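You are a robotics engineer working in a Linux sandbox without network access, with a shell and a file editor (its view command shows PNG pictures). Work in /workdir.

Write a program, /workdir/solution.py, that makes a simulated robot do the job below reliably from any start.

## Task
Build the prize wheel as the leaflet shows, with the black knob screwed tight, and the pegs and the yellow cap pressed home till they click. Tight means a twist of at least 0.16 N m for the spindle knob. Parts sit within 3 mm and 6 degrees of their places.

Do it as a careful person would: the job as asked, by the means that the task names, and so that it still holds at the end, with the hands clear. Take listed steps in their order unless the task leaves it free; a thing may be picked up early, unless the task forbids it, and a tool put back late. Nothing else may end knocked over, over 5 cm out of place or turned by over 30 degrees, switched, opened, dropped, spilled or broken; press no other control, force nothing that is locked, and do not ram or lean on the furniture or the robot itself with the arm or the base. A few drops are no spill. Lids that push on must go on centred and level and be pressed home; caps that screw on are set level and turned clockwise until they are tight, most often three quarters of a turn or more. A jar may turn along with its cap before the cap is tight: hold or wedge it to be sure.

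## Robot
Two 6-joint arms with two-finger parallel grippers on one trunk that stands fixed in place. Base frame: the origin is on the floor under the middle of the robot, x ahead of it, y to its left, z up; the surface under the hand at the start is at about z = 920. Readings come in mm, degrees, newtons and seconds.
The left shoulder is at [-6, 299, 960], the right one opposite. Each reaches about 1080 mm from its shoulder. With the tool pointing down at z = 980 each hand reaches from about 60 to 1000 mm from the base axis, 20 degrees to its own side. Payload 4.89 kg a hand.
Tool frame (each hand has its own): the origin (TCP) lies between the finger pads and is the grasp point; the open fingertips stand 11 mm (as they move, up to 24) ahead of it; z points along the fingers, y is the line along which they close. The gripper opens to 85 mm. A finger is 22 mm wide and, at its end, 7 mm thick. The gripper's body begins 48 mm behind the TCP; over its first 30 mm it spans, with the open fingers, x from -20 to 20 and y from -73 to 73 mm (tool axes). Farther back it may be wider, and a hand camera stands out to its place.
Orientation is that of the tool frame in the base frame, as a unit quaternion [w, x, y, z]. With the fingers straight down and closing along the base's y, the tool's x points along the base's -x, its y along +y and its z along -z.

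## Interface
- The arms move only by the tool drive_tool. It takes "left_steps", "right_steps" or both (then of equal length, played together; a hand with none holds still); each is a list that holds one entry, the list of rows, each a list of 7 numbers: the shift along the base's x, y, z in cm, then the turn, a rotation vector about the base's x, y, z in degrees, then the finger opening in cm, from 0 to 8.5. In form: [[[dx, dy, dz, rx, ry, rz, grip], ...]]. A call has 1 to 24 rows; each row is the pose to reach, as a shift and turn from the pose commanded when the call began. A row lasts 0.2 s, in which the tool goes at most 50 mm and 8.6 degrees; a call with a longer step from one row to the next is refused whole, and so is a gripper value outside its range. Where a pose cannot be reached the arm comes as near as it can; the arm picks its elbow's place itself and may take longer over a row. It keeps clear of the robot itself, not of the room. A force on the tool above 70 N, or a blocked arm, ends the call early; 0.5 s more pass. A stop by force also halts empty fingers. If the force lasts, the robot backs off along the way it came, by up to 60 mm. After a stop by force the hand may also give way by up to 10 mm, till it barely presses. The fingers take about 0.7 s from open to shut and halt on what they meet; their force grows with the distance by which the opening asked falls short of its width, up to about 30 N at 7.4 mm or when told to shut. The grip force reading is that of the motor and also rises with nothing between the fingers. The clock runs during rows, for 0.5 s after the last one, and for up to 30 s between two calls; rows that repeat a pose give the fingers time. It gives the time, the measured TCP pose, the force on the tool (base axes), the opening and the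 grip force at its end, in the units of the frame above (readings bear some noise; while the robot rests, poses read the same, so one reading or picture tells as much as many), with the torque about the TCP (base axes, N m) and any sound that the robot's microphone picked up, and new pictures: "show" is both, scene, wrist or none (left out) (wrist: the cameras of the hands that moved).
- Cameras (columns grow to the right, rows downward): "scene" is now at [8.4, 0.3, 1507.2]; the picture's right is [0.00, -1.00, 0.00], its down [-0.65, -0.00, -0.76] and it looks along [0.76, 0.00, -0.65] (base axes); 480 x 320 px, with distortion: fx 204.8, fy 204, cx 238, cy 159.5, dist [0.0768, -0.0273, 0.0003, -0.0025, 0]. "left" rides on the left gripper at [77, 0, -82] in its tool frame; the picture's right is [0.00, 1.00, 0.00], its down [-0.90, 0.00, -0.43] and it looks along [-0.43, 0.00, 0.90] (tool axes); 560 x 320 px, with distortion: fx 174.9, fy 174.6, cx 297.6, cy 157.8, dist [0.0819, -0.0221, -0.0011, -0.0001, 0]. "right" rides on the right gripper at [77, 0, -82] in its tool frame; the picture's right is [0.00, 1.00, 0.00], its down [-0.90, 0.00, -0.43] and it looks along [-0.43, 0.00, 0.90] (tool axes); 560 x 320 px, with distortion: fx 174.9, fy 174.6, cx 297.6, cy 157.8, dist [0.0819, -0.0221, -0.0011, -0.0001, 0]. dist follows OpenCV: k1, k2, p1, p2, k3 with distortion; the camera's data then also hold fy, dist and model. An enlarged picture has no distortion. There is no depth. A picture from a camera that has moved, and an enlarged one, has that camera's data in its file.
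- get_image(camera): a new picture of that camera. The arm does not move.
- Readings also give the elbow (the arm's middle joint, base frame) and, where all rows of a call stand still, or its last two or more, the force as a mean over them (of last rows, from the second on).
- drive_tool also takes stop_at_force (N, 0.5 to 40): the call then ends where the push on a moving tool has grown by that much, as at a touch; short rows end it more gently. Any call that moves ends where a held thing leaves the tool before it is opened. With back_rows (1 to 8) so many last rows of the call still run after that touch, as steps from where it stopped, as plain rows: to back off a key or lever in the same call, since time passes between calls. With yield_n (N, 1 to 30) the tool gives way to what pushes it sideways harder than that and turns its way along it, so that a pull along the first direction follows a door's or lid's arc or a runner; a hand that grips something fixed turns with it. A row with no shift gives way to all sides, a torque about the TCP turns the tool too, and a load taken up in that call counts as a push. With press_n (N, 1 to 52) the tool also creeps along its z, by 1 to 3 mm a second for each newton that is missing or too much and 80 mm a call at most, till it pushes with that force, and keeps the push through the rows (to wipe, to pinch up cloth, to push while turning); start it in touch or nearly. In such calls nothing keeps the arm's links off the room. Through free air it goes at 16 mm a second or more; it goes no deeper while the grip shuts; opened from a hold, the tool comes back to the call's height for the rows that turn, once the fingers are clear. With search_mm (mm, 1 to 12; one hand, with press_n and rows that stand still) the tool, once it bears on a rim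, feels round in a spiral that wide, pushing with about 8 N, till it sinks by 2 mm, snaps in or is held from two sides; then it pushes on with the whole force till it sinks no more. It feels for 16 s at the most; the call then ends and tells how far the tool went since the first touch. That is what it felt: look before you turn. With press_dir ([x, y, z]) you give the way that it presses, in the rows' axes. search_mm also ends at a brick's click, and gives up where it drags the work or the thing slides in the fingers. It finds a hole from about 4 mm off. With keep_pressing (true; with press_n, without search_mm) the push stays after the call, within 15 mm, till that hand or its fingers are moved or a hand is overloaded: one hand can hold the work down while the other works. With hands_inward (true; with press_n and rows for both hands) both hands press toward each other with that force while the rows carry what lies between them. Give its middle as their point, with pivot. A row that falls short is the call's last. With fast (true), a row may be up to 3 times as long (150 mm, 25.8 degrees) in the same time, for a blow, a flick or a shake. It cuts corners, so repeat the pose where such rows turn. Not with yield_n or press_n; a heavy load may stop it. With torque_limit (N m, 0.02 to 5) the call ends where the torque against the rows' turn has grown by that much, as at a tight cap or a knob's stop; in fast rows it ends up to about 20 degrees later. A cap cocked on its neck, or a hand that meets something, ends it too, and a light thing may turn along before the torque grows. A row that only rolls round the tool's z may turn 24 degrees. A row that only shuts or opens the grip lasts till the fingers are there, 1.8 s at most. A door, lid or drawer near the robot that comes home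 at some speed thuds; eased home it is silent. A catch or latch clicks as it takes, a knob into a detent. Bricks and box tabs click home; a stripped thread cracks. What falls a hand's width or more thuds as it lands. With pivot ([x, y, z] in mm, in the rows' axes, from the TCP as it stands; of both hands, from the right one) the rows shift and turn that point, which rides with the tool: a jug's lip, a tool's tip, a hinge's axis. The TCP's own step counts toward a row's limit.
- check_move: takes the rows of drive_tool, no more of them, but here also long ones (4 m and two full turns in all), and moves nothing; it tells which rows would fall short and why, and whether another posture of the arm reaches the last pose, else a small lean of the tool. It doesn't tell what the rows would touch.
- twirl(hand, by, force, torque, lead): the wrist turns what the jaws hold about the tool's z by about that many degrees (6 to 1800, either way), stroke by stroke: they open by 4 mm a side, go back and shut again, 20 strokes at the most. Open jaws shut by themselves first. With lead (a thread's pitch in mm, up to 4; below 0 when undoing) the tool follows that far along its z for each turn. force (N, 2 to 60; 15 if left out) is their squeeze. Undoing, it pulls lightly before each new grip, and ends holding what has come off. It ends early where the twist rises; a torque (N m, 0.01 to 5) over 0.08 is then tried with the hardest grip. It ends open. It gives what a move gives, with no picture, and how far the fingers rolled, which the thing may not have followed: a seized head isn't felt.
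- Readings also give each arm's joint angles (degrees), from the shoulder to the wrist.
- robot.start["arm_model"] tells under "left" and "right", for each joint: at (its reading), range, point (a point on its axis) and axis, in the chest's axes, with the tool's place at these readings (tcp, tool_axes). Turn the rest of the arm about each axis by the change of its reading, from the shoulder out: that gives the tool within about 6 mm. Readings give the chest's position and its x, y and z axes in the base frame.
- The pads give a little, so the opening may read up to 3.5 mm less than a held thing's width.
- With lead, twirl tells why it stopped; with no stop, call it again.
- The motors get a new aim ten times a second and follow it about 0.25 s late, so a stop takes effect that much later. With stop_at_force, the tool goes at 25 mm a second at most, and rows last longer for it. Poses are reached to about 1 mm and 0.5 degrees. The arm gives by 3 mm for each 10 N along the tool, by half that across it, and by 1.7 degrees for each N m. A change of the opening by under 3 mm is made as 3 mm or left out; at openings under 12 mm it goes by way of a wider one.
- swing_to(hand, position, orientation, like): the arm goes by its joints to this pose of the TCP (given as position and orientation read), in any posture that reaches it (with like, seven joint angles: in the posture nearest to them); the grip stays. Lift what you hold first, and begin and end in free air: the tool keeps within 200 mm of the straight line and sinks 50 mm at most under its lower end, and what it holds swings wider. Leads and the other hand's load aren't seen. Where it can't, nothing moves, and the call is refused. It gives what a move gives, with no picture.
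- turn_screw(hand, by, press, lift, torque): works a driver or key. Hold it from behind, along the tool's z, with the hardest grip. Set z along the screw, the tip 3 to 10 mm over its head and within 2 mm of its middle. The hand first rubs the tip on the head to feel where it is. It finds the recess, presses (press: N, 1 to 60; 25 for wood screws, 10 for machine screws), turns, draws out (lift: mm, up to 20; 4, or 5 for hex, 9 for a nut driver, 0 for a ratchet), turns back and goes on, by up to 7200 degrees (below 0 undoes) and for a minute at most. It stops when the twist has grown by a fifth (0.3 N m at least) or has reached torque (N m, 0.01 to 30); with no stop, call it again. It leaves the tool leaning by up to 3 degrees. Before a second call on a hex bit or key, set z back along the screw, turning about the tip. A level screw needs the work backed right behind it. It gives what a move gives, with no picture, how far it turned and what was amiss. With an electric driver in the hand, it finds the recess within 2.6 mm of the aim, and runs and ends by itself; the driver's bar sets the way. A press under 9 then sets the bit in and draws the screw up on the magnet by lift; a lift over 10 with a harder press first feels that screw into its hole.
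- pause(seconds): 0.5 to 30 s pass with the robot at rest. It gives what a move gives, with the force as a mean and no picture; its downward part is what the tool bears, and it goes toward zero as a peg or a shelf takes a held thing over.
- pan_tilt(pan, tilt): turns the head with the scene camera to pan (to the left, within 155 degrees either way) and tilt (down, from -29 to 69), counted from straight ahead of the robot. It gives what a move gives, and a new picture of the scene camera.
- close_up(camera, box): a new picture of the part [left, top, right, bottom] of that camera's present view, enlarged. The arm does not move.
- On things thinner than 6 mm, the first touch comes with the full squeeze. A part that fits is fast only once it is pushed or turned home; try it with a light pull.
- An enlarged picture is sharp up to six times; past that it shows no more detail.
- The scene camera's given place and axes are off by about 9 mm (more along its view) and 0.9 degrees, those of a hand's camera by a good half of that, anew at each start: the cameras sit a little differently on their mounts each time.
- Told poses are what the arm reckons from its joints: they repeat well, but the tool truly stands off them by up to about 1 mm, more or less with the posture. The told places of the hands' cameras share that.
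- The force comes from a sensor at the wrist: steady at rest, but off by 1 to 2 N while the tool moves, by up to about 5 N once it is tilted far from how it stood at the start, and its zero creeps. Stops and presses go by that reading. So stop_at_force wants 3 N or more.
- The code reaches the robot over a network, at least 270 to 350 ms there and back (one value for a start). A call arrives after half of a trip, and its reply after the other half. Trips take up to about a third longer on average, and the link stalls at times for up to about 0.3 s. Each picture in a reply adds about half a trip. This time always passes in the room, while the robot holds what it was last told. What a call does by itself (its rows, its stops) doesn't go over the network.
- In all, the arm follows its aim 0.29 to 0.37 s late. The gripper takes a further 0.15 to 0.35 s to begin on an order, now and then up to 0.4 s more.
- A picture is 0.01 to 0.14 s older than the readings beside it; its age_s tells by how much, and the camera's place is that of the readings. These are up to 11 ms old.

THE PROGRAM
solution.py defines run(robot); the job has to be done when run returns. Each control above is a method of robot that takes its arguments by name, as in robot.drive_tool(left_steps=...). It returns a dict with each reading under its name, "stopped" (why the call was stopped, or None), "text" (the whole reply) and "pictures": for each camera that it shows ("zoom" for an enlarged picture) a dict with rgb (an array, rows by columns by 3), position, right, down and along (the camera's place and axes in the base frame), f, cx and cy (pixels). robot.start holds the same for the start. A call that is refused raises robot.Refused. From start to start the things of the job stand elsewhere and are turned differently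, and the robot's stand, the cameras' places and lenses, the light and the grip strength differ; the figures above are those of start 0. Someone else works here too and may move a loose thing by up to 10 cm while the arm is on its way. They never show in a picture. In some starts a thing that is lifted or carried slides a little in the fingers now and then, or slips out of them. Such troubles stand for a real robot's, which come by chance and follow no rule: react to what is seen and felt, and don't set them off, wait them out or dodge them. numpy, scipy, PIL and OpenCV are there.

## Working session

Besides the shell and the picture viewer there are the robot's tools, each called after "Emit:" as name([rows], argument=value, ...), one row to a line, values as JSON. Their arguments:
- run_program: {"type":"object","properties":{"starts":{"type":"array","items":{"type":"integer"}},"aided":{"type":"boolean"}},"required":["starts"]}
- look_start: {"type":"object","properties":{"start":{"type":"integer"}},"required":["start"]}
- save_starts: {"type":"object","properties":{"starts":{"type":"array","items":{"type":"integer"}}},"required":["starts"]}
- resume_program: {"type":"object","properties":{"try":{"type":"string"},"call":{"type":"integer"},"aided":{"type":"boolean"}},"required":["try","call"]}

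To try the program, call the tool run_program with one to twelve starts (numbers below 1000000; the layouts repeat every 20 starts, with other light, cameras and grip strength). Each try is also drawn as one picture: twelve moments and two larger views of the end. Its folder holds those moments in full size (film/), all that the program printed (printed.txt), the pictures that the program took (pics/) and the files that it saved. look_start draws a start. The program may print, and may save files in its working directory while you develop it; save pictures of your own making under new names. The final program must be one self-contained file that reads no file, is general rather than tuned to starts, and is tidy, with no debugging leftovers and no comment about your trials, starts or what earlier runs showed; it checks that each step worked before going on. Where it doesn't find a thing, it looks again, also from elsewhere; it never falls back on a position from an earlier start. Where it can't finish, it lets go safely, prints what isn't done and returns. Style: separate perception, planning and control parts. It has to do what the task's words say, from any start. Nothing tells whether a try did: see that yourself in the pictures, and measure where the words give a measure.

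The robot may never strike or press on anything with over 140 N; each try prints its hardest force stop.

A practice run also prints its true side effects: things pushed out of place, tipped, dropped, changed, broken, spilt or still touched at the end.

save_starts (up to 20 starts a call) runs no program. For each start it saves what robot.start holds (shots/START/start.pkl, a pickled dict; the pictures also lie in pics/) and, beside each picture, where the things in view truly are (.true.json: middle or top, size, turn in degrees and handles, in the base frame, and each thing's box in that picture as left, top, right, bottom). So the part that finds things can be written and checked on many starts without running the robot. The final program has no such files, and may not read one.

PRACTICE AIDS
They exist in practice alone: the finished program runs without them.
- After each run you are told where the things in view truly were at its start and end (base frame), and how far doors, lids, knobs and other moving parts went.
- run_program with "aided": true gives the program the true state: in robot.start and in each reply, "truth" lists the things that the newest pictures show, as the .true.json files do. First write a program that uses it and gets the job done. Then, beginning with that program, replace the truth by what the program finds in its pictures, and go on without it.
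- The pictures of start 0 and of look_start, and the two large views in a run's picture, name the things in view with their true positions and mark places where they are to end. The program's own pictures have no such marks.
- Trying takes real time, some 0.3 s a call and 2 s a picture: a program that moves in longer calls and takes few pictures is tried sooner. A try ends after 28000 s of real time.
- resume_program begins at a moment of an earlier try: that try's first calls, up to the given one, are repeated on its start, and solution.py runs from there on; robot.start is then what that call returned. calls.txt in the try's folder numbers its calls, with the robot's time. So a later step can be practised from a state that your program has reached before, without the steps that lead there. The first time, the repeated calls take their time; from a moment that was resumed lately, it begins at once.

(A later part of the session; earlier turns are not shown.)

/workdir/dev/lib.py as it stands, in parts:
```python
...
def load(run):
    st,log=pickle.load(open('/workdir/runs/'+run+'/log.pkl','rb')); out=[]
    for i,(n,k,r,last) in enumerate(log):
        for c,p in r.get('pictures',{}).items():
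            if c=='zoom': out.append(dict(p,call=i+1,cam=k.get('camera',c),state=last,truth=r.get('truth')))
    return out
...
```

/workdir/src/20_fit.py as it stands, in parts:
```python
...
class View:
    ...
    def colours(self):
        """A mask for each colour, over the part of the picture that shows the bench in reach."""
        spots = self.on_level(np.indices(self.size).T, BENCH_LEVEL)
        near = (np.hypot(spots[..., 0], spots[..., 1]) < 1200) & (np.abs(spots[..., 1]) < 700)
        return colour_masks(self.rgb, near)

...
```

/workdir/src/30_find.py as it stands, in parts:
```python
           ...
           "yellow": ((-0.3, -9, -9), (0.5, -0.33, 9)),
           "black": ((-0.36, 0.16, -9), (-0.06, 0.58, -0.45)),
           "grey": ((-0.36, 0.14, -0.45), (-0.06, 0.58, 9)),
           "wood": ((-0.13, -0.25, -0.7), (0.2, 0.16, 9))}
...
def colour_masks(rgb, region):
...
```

View /workdir/a.png

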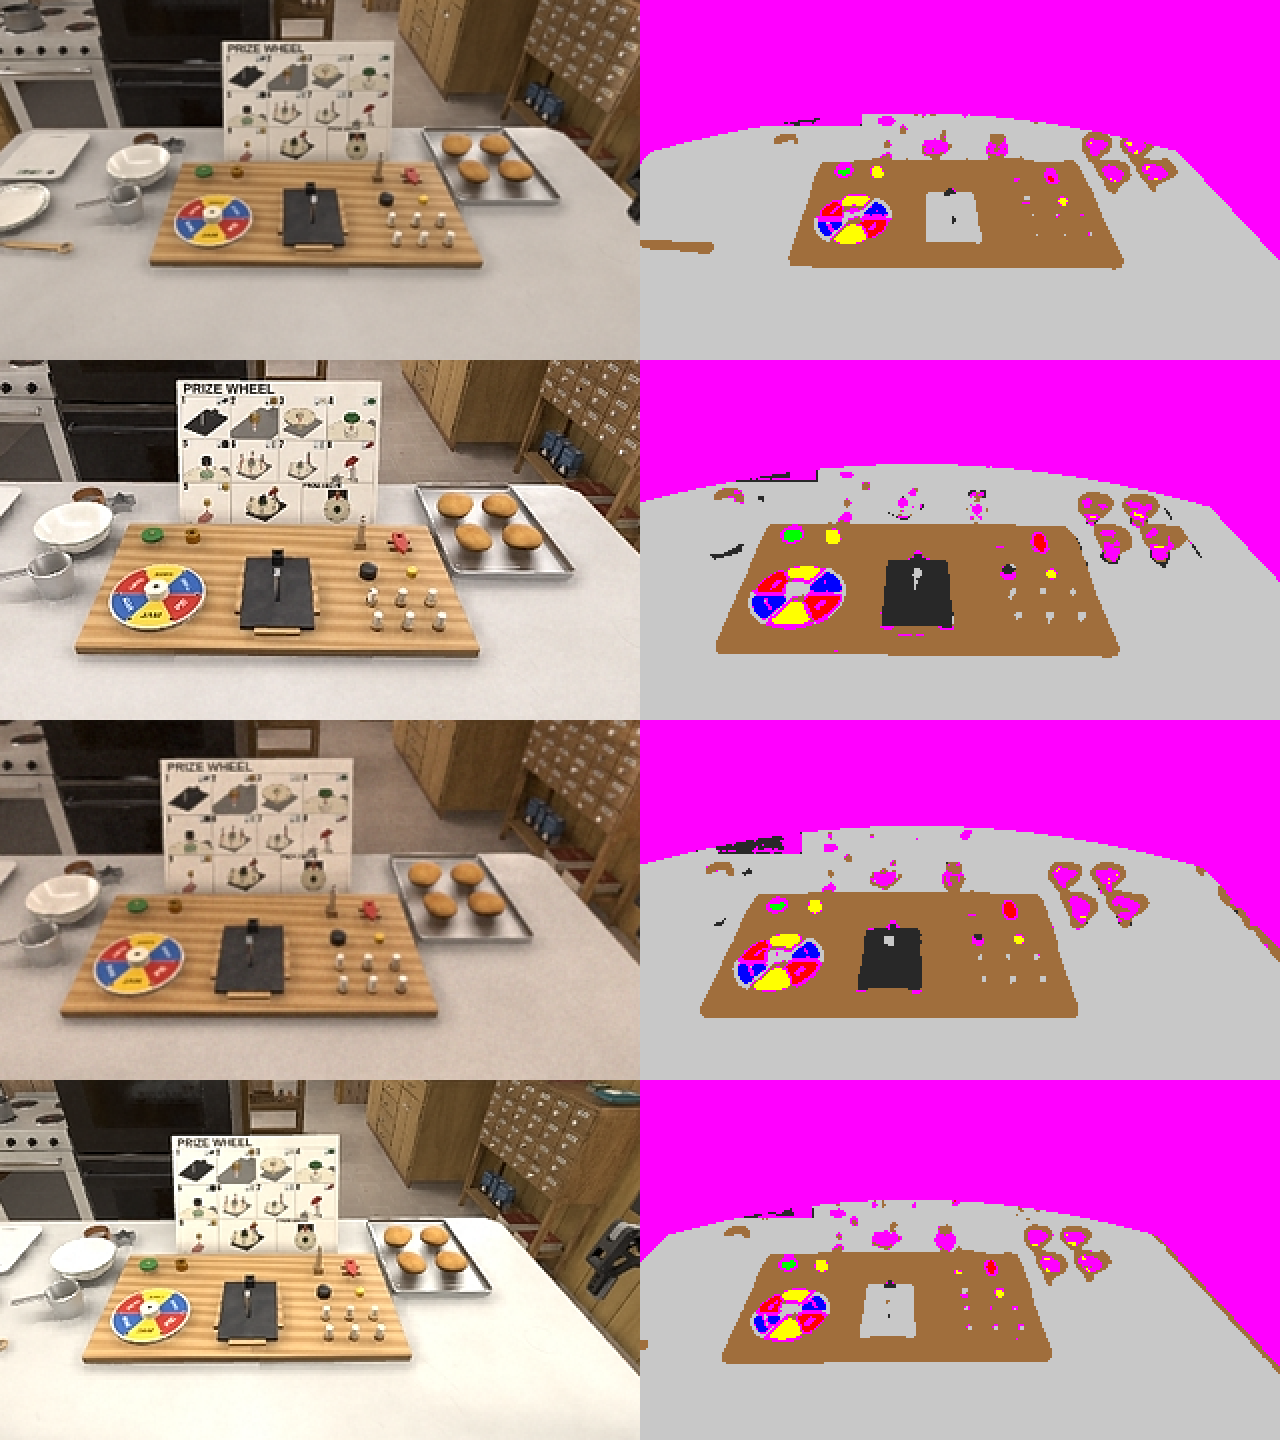

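```bash
cd /workdir && python - <<'EOF'
s=open('src/20_fit.py').read()
s=s.replace('''        return colour_masks(self.rgb, near)''','''        return colour_masks(self.rgb, near & (spots[..., 0] > 350))''')
open('src/20_fit.py','w').write(s)
s=open('src/30_find.py').read()
s=s.replace("(-0.06, 0.58, -0.45))","(-0.06, 0.58, -0.35))").replace("((-0.36, 0.14, -0.45)","((-0.36, 0.14, -0.5)")
open('src/30_find.py','w').write(s)
EOF
cd dev && python t4.py
```

```text
0 wheel [  5.9 -31.1   0. ] 0 0.5 plinth [  6.5 -28.4   0. ] 180 board [  3.5 -33.7   0. ] 89 623 356 0.0
   wheel [ 4.4 -1.  -7.4] -180.0 0.89 0.2  plinth [-0.6  1.   0. ] -0.1 0.88 0.3
     5 0.2 hub p(169,45,z8)0.63 beari(168,-34)0.74
     6 2.8 arrow(163,-442,0,z8)0.77 hub p(169,45,z8)0.79 beari(169,-35)0.61 cap(64,-447)0.80 knob(64,-369)0.59 post(148,-363,0)0.64 post(50,-332,35)0.26 post(35,-335,22)0.27 peg(-10,-413)0.67 peg(-10,-363)0.74 peg(-65,-412)0.73 peg(-65,-363)0.82
     7 2.3 arrow(160,-439,0,z8)0.64 cap(63,-444)0.79 knob(64,-366)0.53 post(145,-361,1)0.66 peg(-9,-459)0.68 peg(-9,-411)0.71 peg(-9,-362)0.62 peg(-63,-459)0.75 peg(-63,-362)0.72 peg(-63,-411)0.74
     8 2.9 arrow(159,-439,0,z8)0.70 hub p(168,46,z8)0.73 beari(168,-35)0.69 cap(63,-444)0.58 knob(64,-367)0.61 post(145,-362,0)0.66 peg(-9,-362)0.71 peg(-9,-411)0.74 peg(-9,-459)0.69 peg(-63,-411)0.72 peg(-63,-459)0.73 peg(-63,-362)0.69
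1 wheel [24.5  2.   0. ] 180 0.68 plinth [24.4 -3.2  0. ] 179 board [15.4 -4.3  0. ] 90 657 367 0.0
   wheel [-1.6 -0.3 -4. ] 179.9 0.88 0.2  plinth [-0.   0.4  0. ] -0.1 0.91 0.3
     5 0.1 hub p(170,45,z8)0.73 beari(170,-35)0.79
     6 2.3 arrow(165,-445,0,z8)0.83 hub p(170,45,z8)0.81 cap(164,-33)0.29 cap(65,-450)0.81 knob(66,-371)0.58 post(150,-365,0)0.65 post(150,-364,0)0.65 peg(-10,-415)0.74 peg(-10,-365)0.74 peg(-65,-415)0.74 peg(-65,-365)0.81
     7 3.0 arrow(164,-449,0,z8)0.81 cap(64,-454)0.90 knob(64,-373)0.63 post(148,-368,1)0.63 post(45,-369,17)0.21 peg(-11,-368)0.65 peg(-11,-419)0.70 peg(-12,-469)0.77 peg(-67,-368)0.65 peg(-67,-418)0.74 peg(-68,-469)0.74
     8 3.0 arrow(164,-449,0,z8)0.78 hub p(168,40,z8)0.61 beari(168,-40)0.69 cap(64,-454)0.70 knob(64,-373)0.64 post(148,-369,1)0.64 peg(-11,-368)0.83 peg(-12,-419)0.71 peg(-11,-469)0.74 peg(-67,-368)0.66 peg(-68,-419)0.67 peg(-68,-470)0.75
2 wheel [4.  0.8 0. ] 180 0.54 plinth [-0.1 -0.6  0. ] 180 board [-12.1   1.7   0. ] 90 638 356 0.0
   wheel [ 6.8  4.9 -0.1] 179.4 0.99 0.3  plinth [-1.8  0.5  0. ] -0.1 0.94 0.5
     5 0.2 hub p(167,45,z8)0.78 beari(167,-34)0.87
     6 3.5 arrow(162,-443,0,z8)0.76 hub p(168,44,z8)0.84 beari(168,-36)0.79 cap(63,-449)0.82 knob(164,101)0.21 knob(63,-370)0.50 post(147,-364,0)0.66 post(122,32,0)0.23 post(49,-333,35)0.23 post(34,-340,33)0.25 peg(-11,-364)0.65 peg(-12,-414)0.65 peg(-66,-364)0.75 peg(-66,-413)0.74
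     7 2.6 arrow(170,-447,0,z8)0.84 cap(69,-452)0.80 knob(69,-370)0.65 peg(-8,-468)0.65 peg(-9,-365)0.60 peg(-8,-417)0.63 peg(-65,-468)0.70 peg(-65,-417)0.66 peg(-65,-365)0.65
     8 4.2 arrow(170,-447,0,z8)0.74 hub p(175,58,z8)0.66 beari(175,-25)0.76 cap(68,-452)0.64 knob(68,-370)0.67 post(155,-365,3)0.56 peg(-8,-365)0.69 peg(-8,-417)0.67 peg(-8,-468)0.67 peg(-65,-468)0.68 peg(-66,-365)0.71 peg(-65,-417)0.65 post(-88,-211,2)0.24
4 wheel [ 7.  16.2  0. ] 180 0.51 plinth [ 0.6 15.4  0. ] 1 board [ 1.2 19.3  0. ] 90 625 357 0.0
   wheel [-4.8 -2.7  1.4] -180.0 0.94 0.2  plinth [-1.2  0.1  0. ] -0.1 0.91 0.3
     5 0.1 hub p(168,45,z8)0.77 beari(168,-35)0.82
     6 3.4 arrow(163,-444,0,z8)0.77 hub p(168,43,z8)0.82 beari(168,-36)0.64 cap(64,-449)0.83 knob(64,-370)0.52 post(148,-364,0)0.57 post(129,-447,30)0.29 post(53,-334,22)0.22 post(35,-334,21)0.21 peg(-11,-364)0.72 peg(-11,-414)0.68 peg(-64,-410)0.32 peg(-66,-364)0.78
     7 2.4 arrow(164,-443,0,z8)0.82 cap(64,-448)0.76 knob(65,-368)0.64 post(149,-363,0)0.63 peg(-10,-362)0.67 peg(-10,-413)0.73 peg(-11,-462)0.71 peg(-65,-362)0.72 peg(-65,-412)0.71 peg(-65,-462)0.75
     8 2.8 arrow(163,-444,0,z8)0.72 hub p(173,49,z8)0.65 beari(172,-33)0.75 cap(64,-448)0.55 knob(65,-368)0.62 post(149,-364,0)0.63 peg(-10,-363)0.74 peg(-10,-413)0.80 peg(-11,-463)0.66 peg(-65,-363)0.72 peg(-65,-412)0.72 peg(-65,-462)0.74
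5 wheel [-11.2  -5.    0. ] 0 0.56 plinth [-5.6 -1.8  0. ] 180 board [-18.3  -0.6   0. ] 90 614 334 0.0
   wheel [ 3.5  0.5 -7.6] -179.9 0.85 0.2  plinth [-0.7 -0.8  0. ] -0.2 0.85 0.3
     5 0.1 hub p(169,43,z8)0.63 beari(169,-36)0.77
     6 2.7 arrow(163,-446,0,z8)0.79 hub p(169,42,z8)0.76 beari(168,-37)0.37 cap(64,-451)0.78 knob(167,109)0.27 knob(64,-371)0.56 post(148,-365,0)0.65 post(130,-449,30)0.31 post(51,-334,43)0.28 post(41,-342,23)0.24 peg(-11,-415)0.60 peg(-11,-366)0.63 peg(-66,-415)0.68 peg(-65,-365)0.72
     7 2.8 arrow(159,-434,0,z8)0.70 cap(63,-440)0.74 knob(174,-506)0.20 knob(63,-361)0.60 post(144,-356,0)0.62 peg(159,-240)0.35 peg(-10,-455)0.65 peg(-10,-406)0.71 peg(-11,-357)0.64 peg(-64,-456)0.75 peg(-65,-407)0.71 peg(-65,-358)0.72
     8 3.2 arrow(159,-434,0,z8)0.69 hub p(162,49,z8)0.72 beari(162,-31)0.74 cap(63,-440)0.62 knob(62,-362)0.59 post(121,-270,33)0.41 post(121,-485,62)0.36 peg(-10,-455)0.66 peg(-11,-357)0.74 peg(-10,-407)0.89 peg(-64,-456)0.77 peg(-65,-358)0.75 peg(-65,-407)0.77
8 wheel [ 7.  -6.9  0. ] 10 0.52 plinth [ 2.8 -5.7  0. ] 0 board [-4.4 -9.9  0. ] 90 617 346 0.0
   wheel [-1.4 -0.9  5.7] 179.8 0.99 0.2  plinth [0.3 0.3 0. ] -0.0 0.89 0.3
     5 0.1 hub p(169,44,z8)0.78 beari(169,-35)0.86
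     6 2.9 arrow(164,-443,0,z8)0.75 hub p(170,44,z8)0.85 beari(170,-36)0.60 cap(65,-449)0.87 knob(66,-370)0.55 post(149,-364,0)0.68 post(130,-447,29)0.27 post(124,30,16)0.22 post(36,-335,22)0.26 peg(-9,-364)0.80 peg(-9,-414)0.75 peg(-64,-409)0.34 peg(-64,-364)0.83
     7 3.1 arrow(159,-443,0,z8)0.74 cap(62,-448)0.80 knob(62,-369)0.60 post(144,-364,0)0.62 post(123,-277,39)0.22 post(114,-286,32)0.26 peg(-12,-365)0.66 peg(-12,-414)0.74 peg(-12,-463)0.77 peg(-66,-463)0.75 peg(-66,-365)0.71 peg(-66,-414)0.75
     8 2.9 arrow(159,-443,0,z8)0.70 hub p(162,36,z8)0.69 beari(162,-43)0.68 cap(61,-448)0.62 knob(62,-369)0.61 post(143,-364,3)0.60 peg(-12,-364)0.71 peg(-12,-414)0.84 peg(-12,-463)0.75 peg(-67,-365)0.69 peg(-67,-414)0.69 peg(-66,-463)0.73
10 wheel [27.9 -1.5  0. ] 180 0.49 plinth [22.1 -4.8  0. ] 0 board [21.2 -5.2  0. ] 90 645 370 0.0
   wheel [ 0.5  5.1 -3.6] 179.6 0.99 0.2  plinth [-0.7  1.6  0. ] -0.2 0.98 0.3
     5 0.1 hub p(169,45,z8)0.75 beari(169,-34)0.84
     6 3.4 arrow(163,-443,0,z8)0.76 hub p(169,45,z8)0.85 cap(64,-448)0.83 knob(65,-369)0.48 post(143,-358,1)0.44 post(48,-331,33)0.24 post(30,-333,30)0.22 peg(-10,-363)0.68 peg(-10,-413)0.69 peg(-65,-412)0.68 peg(-65,-363)0.73 post(-105,-135,-1)0.25
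     7 3.3 arrow(163,-443,0,z8)0.85 cap(63,-448)0.81 knob(64,-367)0.66 post(148,-363,1)0.64 peg(-12,-362)0.70 peg(-12,-413)0.73 peg(-12,-463)0.77 peg(-68,-362)0.74 peg(-68,-413)0.73 peg(-68,-463)0.79
     8 3.2 arrow(163,-444,0,z8)0.77 hub p(170,51,z8)0.68 beari(169,-30)0.76 cap(63,-448)0.59 knob(63,-367)0.61 post(148,-362,2)0.65 peg(-12,-362)0.72 peg(-12,-413)0.79 peg(-12,-463)0.68 peg(-68,-363)0.59 peg(-68,-413)0.65 peg(-68,-463)0.72
11 wheel [19.3  0.3  0. ] 180 0.64 plinth [17.8 -1.7  0. ] 180 board [8.8 1.1 0. ] 90 637 356 0.1
   wheel [ 7.3  1.8 -5.8] 179.9 0.98 0.3  plinth [ 0.1 -0.1  0. ] 0.0 0.91 0.4
     5 0.1 hub p(169,44,z8)0.74 beari(169,-35)0.82
     6 3.4 arrow(164,-444,0,z8)0.81 hub p(169,43,z8)0.82 beari(169,-36)0.71 cap(65,-449)0.85 knob(65,-370)0.57 post(149,-364,0)0.66 post(50,-334,37)0.20 post(33,-334,19)0.20 post(-13,-401,86)0.37 peg(-9,-364)0.72 peg(-9,-414)0.69 peg(-64,-364)0.82 peg(-64,-414)0.74
     7 2.2 arrow(170,-452,0,z8)0.82 cap(69,-457)0.80 knob(69,-377)0.66 peg(-6,-372)0.68 peg(-6,-422)0.75 peg(-6,-472)0.80 peg(-61,-372)0.77 peg(-61,-422)0.76 peg(-61,-472)0.82
     8 2.6 arrow(169,-452,0,z8)0.77 hub p(173,37,z8)0.73 cap(176,-48)0.35 cap(69,-457)0.71 knob(69,-377)0.65 post(153,-372,0)0.68 peg(-6,-372)0.73 peg(-6,-422)0.75 peg(-6,-472)0.74 peg(-61,-372)0.72 peg(-61,-472)0.86 peg(-61,-422)0.81
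12 wheel [14.2 -7.8  0. ] 180 0.5 plinth [ 4.9 -7.1  0. ] 0 board [ 7.4 -9.6  0. ] 90 638 362 0.1
   wheel [-0.1  0.8  4. ] 179.5 0.85 0.2  plinth [0.4 0.1 0. ] -0.0 0.89 0.4
     5 0.1 hub p(170,45,z8)0.65 beari(170,-35)0.74
     6 2.7 arrow(164,-444,0,z8)0.71 hub p(170,44,z8)0.79 beari(169,-35)0.47 cap(66,-449)0.83 knob(66,-370)0.53 post(149,-363,0)0.64 post(131,-447,31)0.30 post(42,-342,25)0.25 peg(-9,-364)0.71 peg(-9,-414)0.70 post(-59,-365,74)0.37 peg(-64,-364)0.80
     7 2.2 arrow(167,-445,0,z8)0.85 cap(67,-448)0.87 knob(69,-368)0.61 peg(-6,-362)0.69 peg(-7,-412)0.74 peg(-8,-462)0.65 peg(-61,-362)0.74 peg(-62,-411)0.74 peg(-63,-461)0.75
     8 2.6 arrow(166,-445,0,z8)0.78 hub p(179,45,z8)0.66 beari(177,-36)0.68 cap(67,-448)0.62 knob(119,-565)0.21 knob(68,-368)0.60 post(152,-365,1)0.65 peg(-6,-363)0.69 peg(-7,-412)0.80 peg(-8,-462)0.64 peg(-61,-362)0.77 peg(-62,-412)0.78 peg(-63,-461)0.77
14 wheel [-5.4 23.9  0. ] 0 0.53 plinth [ 1.5 15.9  0. ] 1 board [-5.1 18.8  0. ] 90 643 360 0.0
   wheel [-0.1  3.4 -6.2] 179.6 0.8 0.2  plinth [0.4 0.  0. ] -0.1 0.83 0.3
     5 0.1 hub p(169,44,z8)0.55 beari(169,-35)0.73
     6 2.7 arrow(164,-443,0,z8)0.71 hub p(170,42,z8)0.70 beari(169,-36)0.27 cap(65,-449)0.78 knob(65,-370)0.57 post(148,-363,0)0.58 post(52,-332,34)0.24 post(38,-340,24)0.21 peg(-9,-364)0.64 peg(-10,-414)0.63 peg(-64,-364)0.76 peg(-64,-413)0.66
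     7 2.5 arrow(168,-444,0,z8)0.83 cap(67,-449)0.90 knob(67,-368)0.63 post(152,-363,0)0.60 peg(-8,-414)0.65 peg(-8,-464)0.70 peg(-8,-363)0.67 peg(-64,-363)0.72 peg(-64,-413)0.72 peg(-64,-464)0.75
     8 2.7 arrow(167,-444,0,z8)0.77 hub p(170,44,z8)0.71 beari(171,-35)0.73 cap(67,-449)0.63 knob(67,-368)0.60 post(151,-364,1)0.63 peg(-8,-363)0.72 peg(-8,-414)0.80 peg(-9,-464)0.69 peg(-64,-363)0.66 peg(-64,-414)0.66 peg(-64,-464)0.76
16 wheel [ 5.2 -0.3  0. ] 0 0.62 plinth [10.3  1.3  0. ] 180 board [1.7 0.1 0. ] 90 626 349 0.1
   wheel [-7.3  2.7 -4.3] 179.9 0.99 0.2  plinth [-1.2  0.6  0. ] 0.1 0.93 0.3
     5 0.1 hub p(167,45,z8)0.77 beari(167,-34)0.80
     6 2.4 arrow(163,-443,0,z8)0.80 hub p(167,43,z8)0.82 cap(159,-36)0.34 cap(64,-448)0.82 knob(64,-369)0.57 post(147,-363,0)0.64 post(51,-333,27)0.21 peg(-11,-364)0.80 peg(-11,-413)0.73 peg(-66,-413)0.73 peg(-66,-364)0.80
     7 2.5 arrow(165,-444,0,z8)0.78 cap(66,-449)0.82 knob(66,-369)0.61 post(150,-365,0)0.62 peg(-8,-365)0.64 peg(-8,-415)0.70 peg(-8,-464)0.67 peg(-63,-365)0.73 peg(-63,-414)0.73 peg(-62,-464)0.76
     8 2.4 arrow(164,-444,0,z8)0.74 hub p(171,47,z8)0.75 beari(171,-35)0.69 cap(66,-449)0.65 knob(66,-370)0.57 post(149,-365,2)0.64 peg(-8,-365)0.76 peg(-8,-415)0.79 peg(-8,-464)0.68 peg(-63,-365)0.67 peg(-63,-415)0.70 peg(-63,-464)0.76
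19 wheel [12.3 -5.6  0. ] 180 0.58 plinth [14.  -4.9  0. ] 0 board [ 4.8 -4.7  0. ] 90 633 350 0.0
   wheel [-9.   0.7  6.9] 179.9 0.87 0.2  plinth [-0.7  0.4  0. ] -0.0 0.7 0.3
     5 0.1 hub p(169,45,z8)0.66 beari(169,-35)0.76
     6 3.0 arrow(163,-443,0,z8)0.66 hub p(169,44,z8)0.79 cap(161,-35)0.41 cap(64,-448)0.87 knob(65,-369)0.51 post(129,-447,29)0.30 post(135,23,85)0.25 post(52,-329,28)0.22 post(38,-336,30)0.23 peg(-10,-364)0.64 peg(-10,-413)0.62 post(-60,-367,71)0.34 peg(-65,-363)0.76
     7 3.7 arrow(165,-443,0,z8)0.83 cap(66,-449)0.91 knob(66,-368)0.61 post(149,-363,1)0.68 peg(-9,-464)0.68 peg(-9,-364)0.67 peg(-9,-414)0.68 peg(-64,-464)0.78 peg(-64,-364)0.76 peg(-64,-414)0.71
     8 3.0 arrow(165,-443,0,z8)0.74 hub p(167,42,z8)0.72 beari(167,-37)0.64 cap(66,-449)0.66 knob(127,-567)0.26 knob(65,-369)0.58 post(149,-364,0)0.64 peg(-9,-364)0.66 peg(-9,-414)0.75 peg(-9,-464)0.69 peg(-65,-364)0.74 peg(-65,-414)0.68 peg(-64,-464)0.74
```

```bash
cd /workdir && sed -n '/insert/,$p' runs/008_start3/printed.txt | cut -c1-420 | head -30; echo; grep -h -E "insert|touch|press|search|seat" runs/009_start6/printed.txt | cut -c1-260 | head -20; python - <<'EOF'
import pickle
st=pickle.load(open('/workdir/shots/0/start.pkl','rb'))
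print(st['arm_model']['right']['range'], st['arm_model']['right']['axis'])
EOF
```

```text
54 insert t 255.9 p [593.3, 33.9, 1015.5] F [0.5, 0.2, 0.3] M [0.03, 0.06, -0.04] w 12.8 30.2 stopped in row 1 (right hand): the force on the tool changed by as much as was asked; the commanded pose now l []
   truth [('peg', [594.0, 34.0, 994.0], -90.0, 0, [978.0, 1010.0], {}), ('peg', [543.0, -108.0, 956.0], -90.0, 0, [940.0, 972.0], {}), ('peg', [543.0, -158.0, 956.0], -90.0, 0, [940.0, 972.0], {}), ('peg', [598.0, -58.0, 956.0], -90.0, 0, [940.0, 972.0], {}), ('peg', [598.0, -108.0, 956.0], -90.0, 0, [940.0, 972.0], {}), ('peg', [598.0, -158.0, 956.0], -90.0, 0, [940.0, 972.0], {})]
56 press10 t 258.4 p [593.7, 34.2, 1012.9] F [-0.1, -1.4, 10.4] M [0.04, 0.06, 0.01] w 12.8 29.9  []
[('wheel', [593.0, 102.0, 986.0], -89.0, 2, [969.0, 1003.0], {}), ('peg', [595.0, 34.0, 991.0], -90.0, 0, [976.0, 1007.0], {})]
58 press20 t 260.8 p [594.2, 34.1, 1008.9] F [-0.3, -1.6, 18.1] M [-0.01, 0.08, 0.02] w 12.8 30.0  ['heard: snap']
[('wheel', [593.0, 102.0, 986.0], -88.0, 2, [969.0, 1003.0], {}), ('peg', [595.0, 34.0, 987.0], -90.0, 1, [971.0, 1003.0], {})]
60 press30 t 263.3 p [594.5, 33.7, 1005.9] F [-0.6, -2.4, 26.9] M [-0.02, -0.09, 0.03] w 12.8 29.2  []
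[('wheel', [593.0, 102.0, 986.0], -88.0, 2, [969.0, 1004.0], {}), ('peg', [595.0, 34.0, 987.0], -90.0, 1, [971.0, 1003.0], {})]
62 press40 t 265.7 p [594.6, 33.8, 1002.9] F [1.0, -3.4, 39.4] M [0.16, 0.07, -0.06] w 12.8 29.4  []
[('wheel', [593.0, 102.0, 986.0], -88.0, 3, [969.0, 1004.0], {}), ('peg', [596.0, 34.0, 987.0], -90.0, 1, [971.0, 1003.0], {})]
   truth [('peg', [596.0, 34.0, 989.0], -90.0, 0, [973.0, 1005.0], {}), ('peg', [543.0, -108.0, 956.0], -90.0, 0, [940.0, 972.0], {}), ('peg', [543.0, -158.0, 956.0], -90.0, 0, [940.0, 972.0], {}), ('peg', [598.0, -58.0, 956.0], -90.0, 0, [940.0, 972.0], {}), ('peg', [598.0, -108.0, 956.0], -90.0, 0, [940.0, 972.0], {}), ('peg', [598.0, -158.0, 956.0], -90.0, 0, [940.0, 972.0], {})]
   truth [('peg', [596.0, 34.0, 989.0], -90.0, 0, [973.0, 1005.0], {}), ('peg', [543.0, -108.0, 956.0], -90.0, 0, [940.0, 972.0], {}), ('peg', [543.0, -158.0, 956.0], -90.0, 0, [940.0, 972.0], {}), ('peg', [598.0, -58.0, 956.0], -90.0, 0, [940.0, 972.0], {}), ('peg', [598.0, -108.0, 956.0], -90.0, 0, [940.0, 972.0], {}), ('peg', [598.0, -158.0, 956.0], -90.0, 0, [940.0, 972.0], {})]
72 down t 278.5 p [597.5, -58.5, 978.0] F [0.2, 0.6, 0.3] M [-0.07, -0.01, -0.01] w 34.4 0.2  []
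73 shut t 280.3 p [597.5, -58.5, 978.0] F [0.0, 0.9, 0.4] M [-0.13, -0.04, -0.01] w 12.8 29.4  []
74 lift t 281.6 p [597.1, -58.5, 998.5] F [-0.2, 0.5, 0.4] M [-0.1, -0.04, -0.02] w 12.8 29.8  []
75 up t 283.2 p [598.0, -57.3, 1079.4] F [-0.2, 0.4, -0.4] M [-0.07, -0.05, -0.03] w 12.8 29.9  []
   truth [('peg', [596.0, 34.0, 989.0], -90.0, 0, [973.0, 1005.0], {}), ('peg', [543.0, -108.0, 956.0], -90.0, 0, [940.0, 972.0], {}), ('peg', [543.0, -158.0, 956.0], -90.0, 0, [940.0, 972.0], {}), ('peg', [599.0, -57.0, 1058.0], -90.0, 0, [1042.0, 1073.0], {}), ('peg', [598.0, -108.0, 956.0], -90.0, 0, [940.0, 972.0], {}), ('peg', [598.0, -158.0, 956.0], -90.0, 0, [940.0, 972.0], {})]
79 over t 288.2 p [534.4, 67.8, 1023.9] F [0.0, 0.8, 0.2] M [-0.14, -0.05, 0.01] w 12.8 29.8  []
   truth [('peg', [596.0, 34.0, 989.0], -90.0, 0, [973.0, 1005.0], {}), ('peg', [543.0, -108.0, 956.0], -90.0, 0, [940.0, 972.0], {}), ('peg', [543.0, -158.0, 956.0], -90.0, 0, [940.0, 972.0], {}), ('peg', [535.0, 68.0, 1002.0], -90.0, 0, [986.0, 1018.0], {}), ('peg', [598.0, -108.0, 956.0], -90.0, 0, [940.0, 972.0], {}), ('peg', [598.0, -158.0, 956.0], -90.0, 0, [940.0, 972.0], {})]
81 insert t 290.1 p [533.1, 67.6, 1018.0] F [-0.3, 1.0, 1.2] M [-0.08, -0.09, 0.0] w 12.8 29.9 stopped in row 1 (right hand): the force on the tool changed by as much as was asked; the commanded pose now l []
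   truth [('peg', [595.0, 34.0, 989.0], -90.0, 1, [973.0, 1005.0], {}), ('peg', [543.0, -108.0, 956.0], -90.0, 0, [940.0, 972.0], {}), ('peg', [543.0, -158.0, 956.0], -90.0, 0, [940.0, 972.0], {}), ('peg', [534.0, 68.0, 996.0], -90.0, 0, [980.0, 1012.0], {}), ('peg', [598.0, -108.0, 956.0], -90.0, 0, [940.0, 972.0], {}), ('peg', [598.0, -158.0, 956.0], -90.0, 0, [940.0, 972.0], {})]
83 search t 308.2 p [536.8, 67.8, 1017.8] F [-3.0, 0.4, 8.3] M [-0.11, 0.05, -0.03] w 12.8 29.8  ['the right tool went since the first touch: [2.9, -0.6, 0.1]']
   truth [('peg', [598.0, 34.0, 988.0], -88.0, 2, [972.0, 1004.0], {}), ('peg', [543.0, -108.0, 956.0], -90.0, 0, [940.0, 972.0], {}), ('peg', [543.0, -158.0, 956.0], -90.0, 0, [940.0, 972.0], {}), ('peg', [537.0, 68.0, 996.0], -91.0, 0, [980.0, 1012.0], {}), ('peg', [598.0, -108.0, 956.0], -90.0, 0, [940.0, 972.0], {}), ('peg', [598.0, -158.0, 956.0], -90.0, 0, [940.0, 972.0], {})]
   truth [('peg', [599.0, 34.0, 989.0], -88.0, 0, [973.0, 1005.0], {}), ('peg', [543.0, -108.0, 956.0], -90.0, 0, [940.0, 972.0], {}), ('peg', [543.0, -158.0, 956.0], -90.0, 0, [940.0, 972.0], {}), ('peg', [520.0, 17.0, 947.0], 163.0, 90, [938.0, 955.0], {}), ('peg', [598.0, -108.0, 956.0], -90.0, 0, [940.0, 972.0], {}), ('peg', [598.0, -158.0, 956.0], -90.0, 0, [940.0, 972.0], {})]

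24 insert t 41.0 p [790.8, 102.4, 1037.1] F [-0.3, 0.3, -0.5] M [-0.02, -0.09, -0.01] w 12.1 33.6 stopped in row 1 (right hand): the force on the tool changed by as much as was asked; the commanded pose now l []
26 search t 60.3 p [791.5, 101.9, 1015.8] F [-6.1, -7.5, 7.7] M [-0.17, 0.14, 0.05] w 12.1 33.6  ['the right tool went since the first touch: [1.0, -0.4, 0.0]']
42 insert t 83.2 p [791.7, 102.1, 1039.8] F [-0.8, -0.4, 1.8] M [0.03, -0.09, 0.03] w 24.0 33.8 stopped in row 1 (right hand): the force on the tool changed by as much as was asked; the commanded pose now l []
44 search t 101.1 p [793.4, 102.6, 1039.9] F [-4.7, -1.6, 8.9] M [-0.06, -0.03, 0.03] w 24.0 33.9  ['the right tool went since the first touch: [2.1, 0.9, 0.3]']
60 insert t 122.8 p [791.4, 103.1, 1060.8] F [-0.3, -0.2, 1.5] M [0.05, -0.09, 0.03] w 18.0 34.2 stopped in row 1 (right hand): the force on the tool changed by as much as was asked; the commanded pose now l []
62 search t 130.9 p [791.5, 99.4, 1050.8] F [-1.7, 0.4, 1.3] M [0.06, -0.03, 0.03] w 18.0 34.2 stopped in row 3 (right hand): it sank and bears again, or is held from two sides; the commanded pose is now t ['the right tool went since the first touch: [0.3, -3.
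[[-170.0, 170.0], [-95.0, 112.0], [0.0, 0.0], [2.0, 164.0], [-66.0, 273.0], [-170.0, 170.0], [-175.0, 175.0]] [[0.0, 0.0, 1.0], [0.1529, 0.9882, 0.0], [0.0, 0.0, 0.0], [0.1529, 0.9882, 0.0], [-0.1529, -0.9882, 0.0], [-0.9882, 0.1529, 0.0007], [-0.0007, 0.0004, -1.0]]
```

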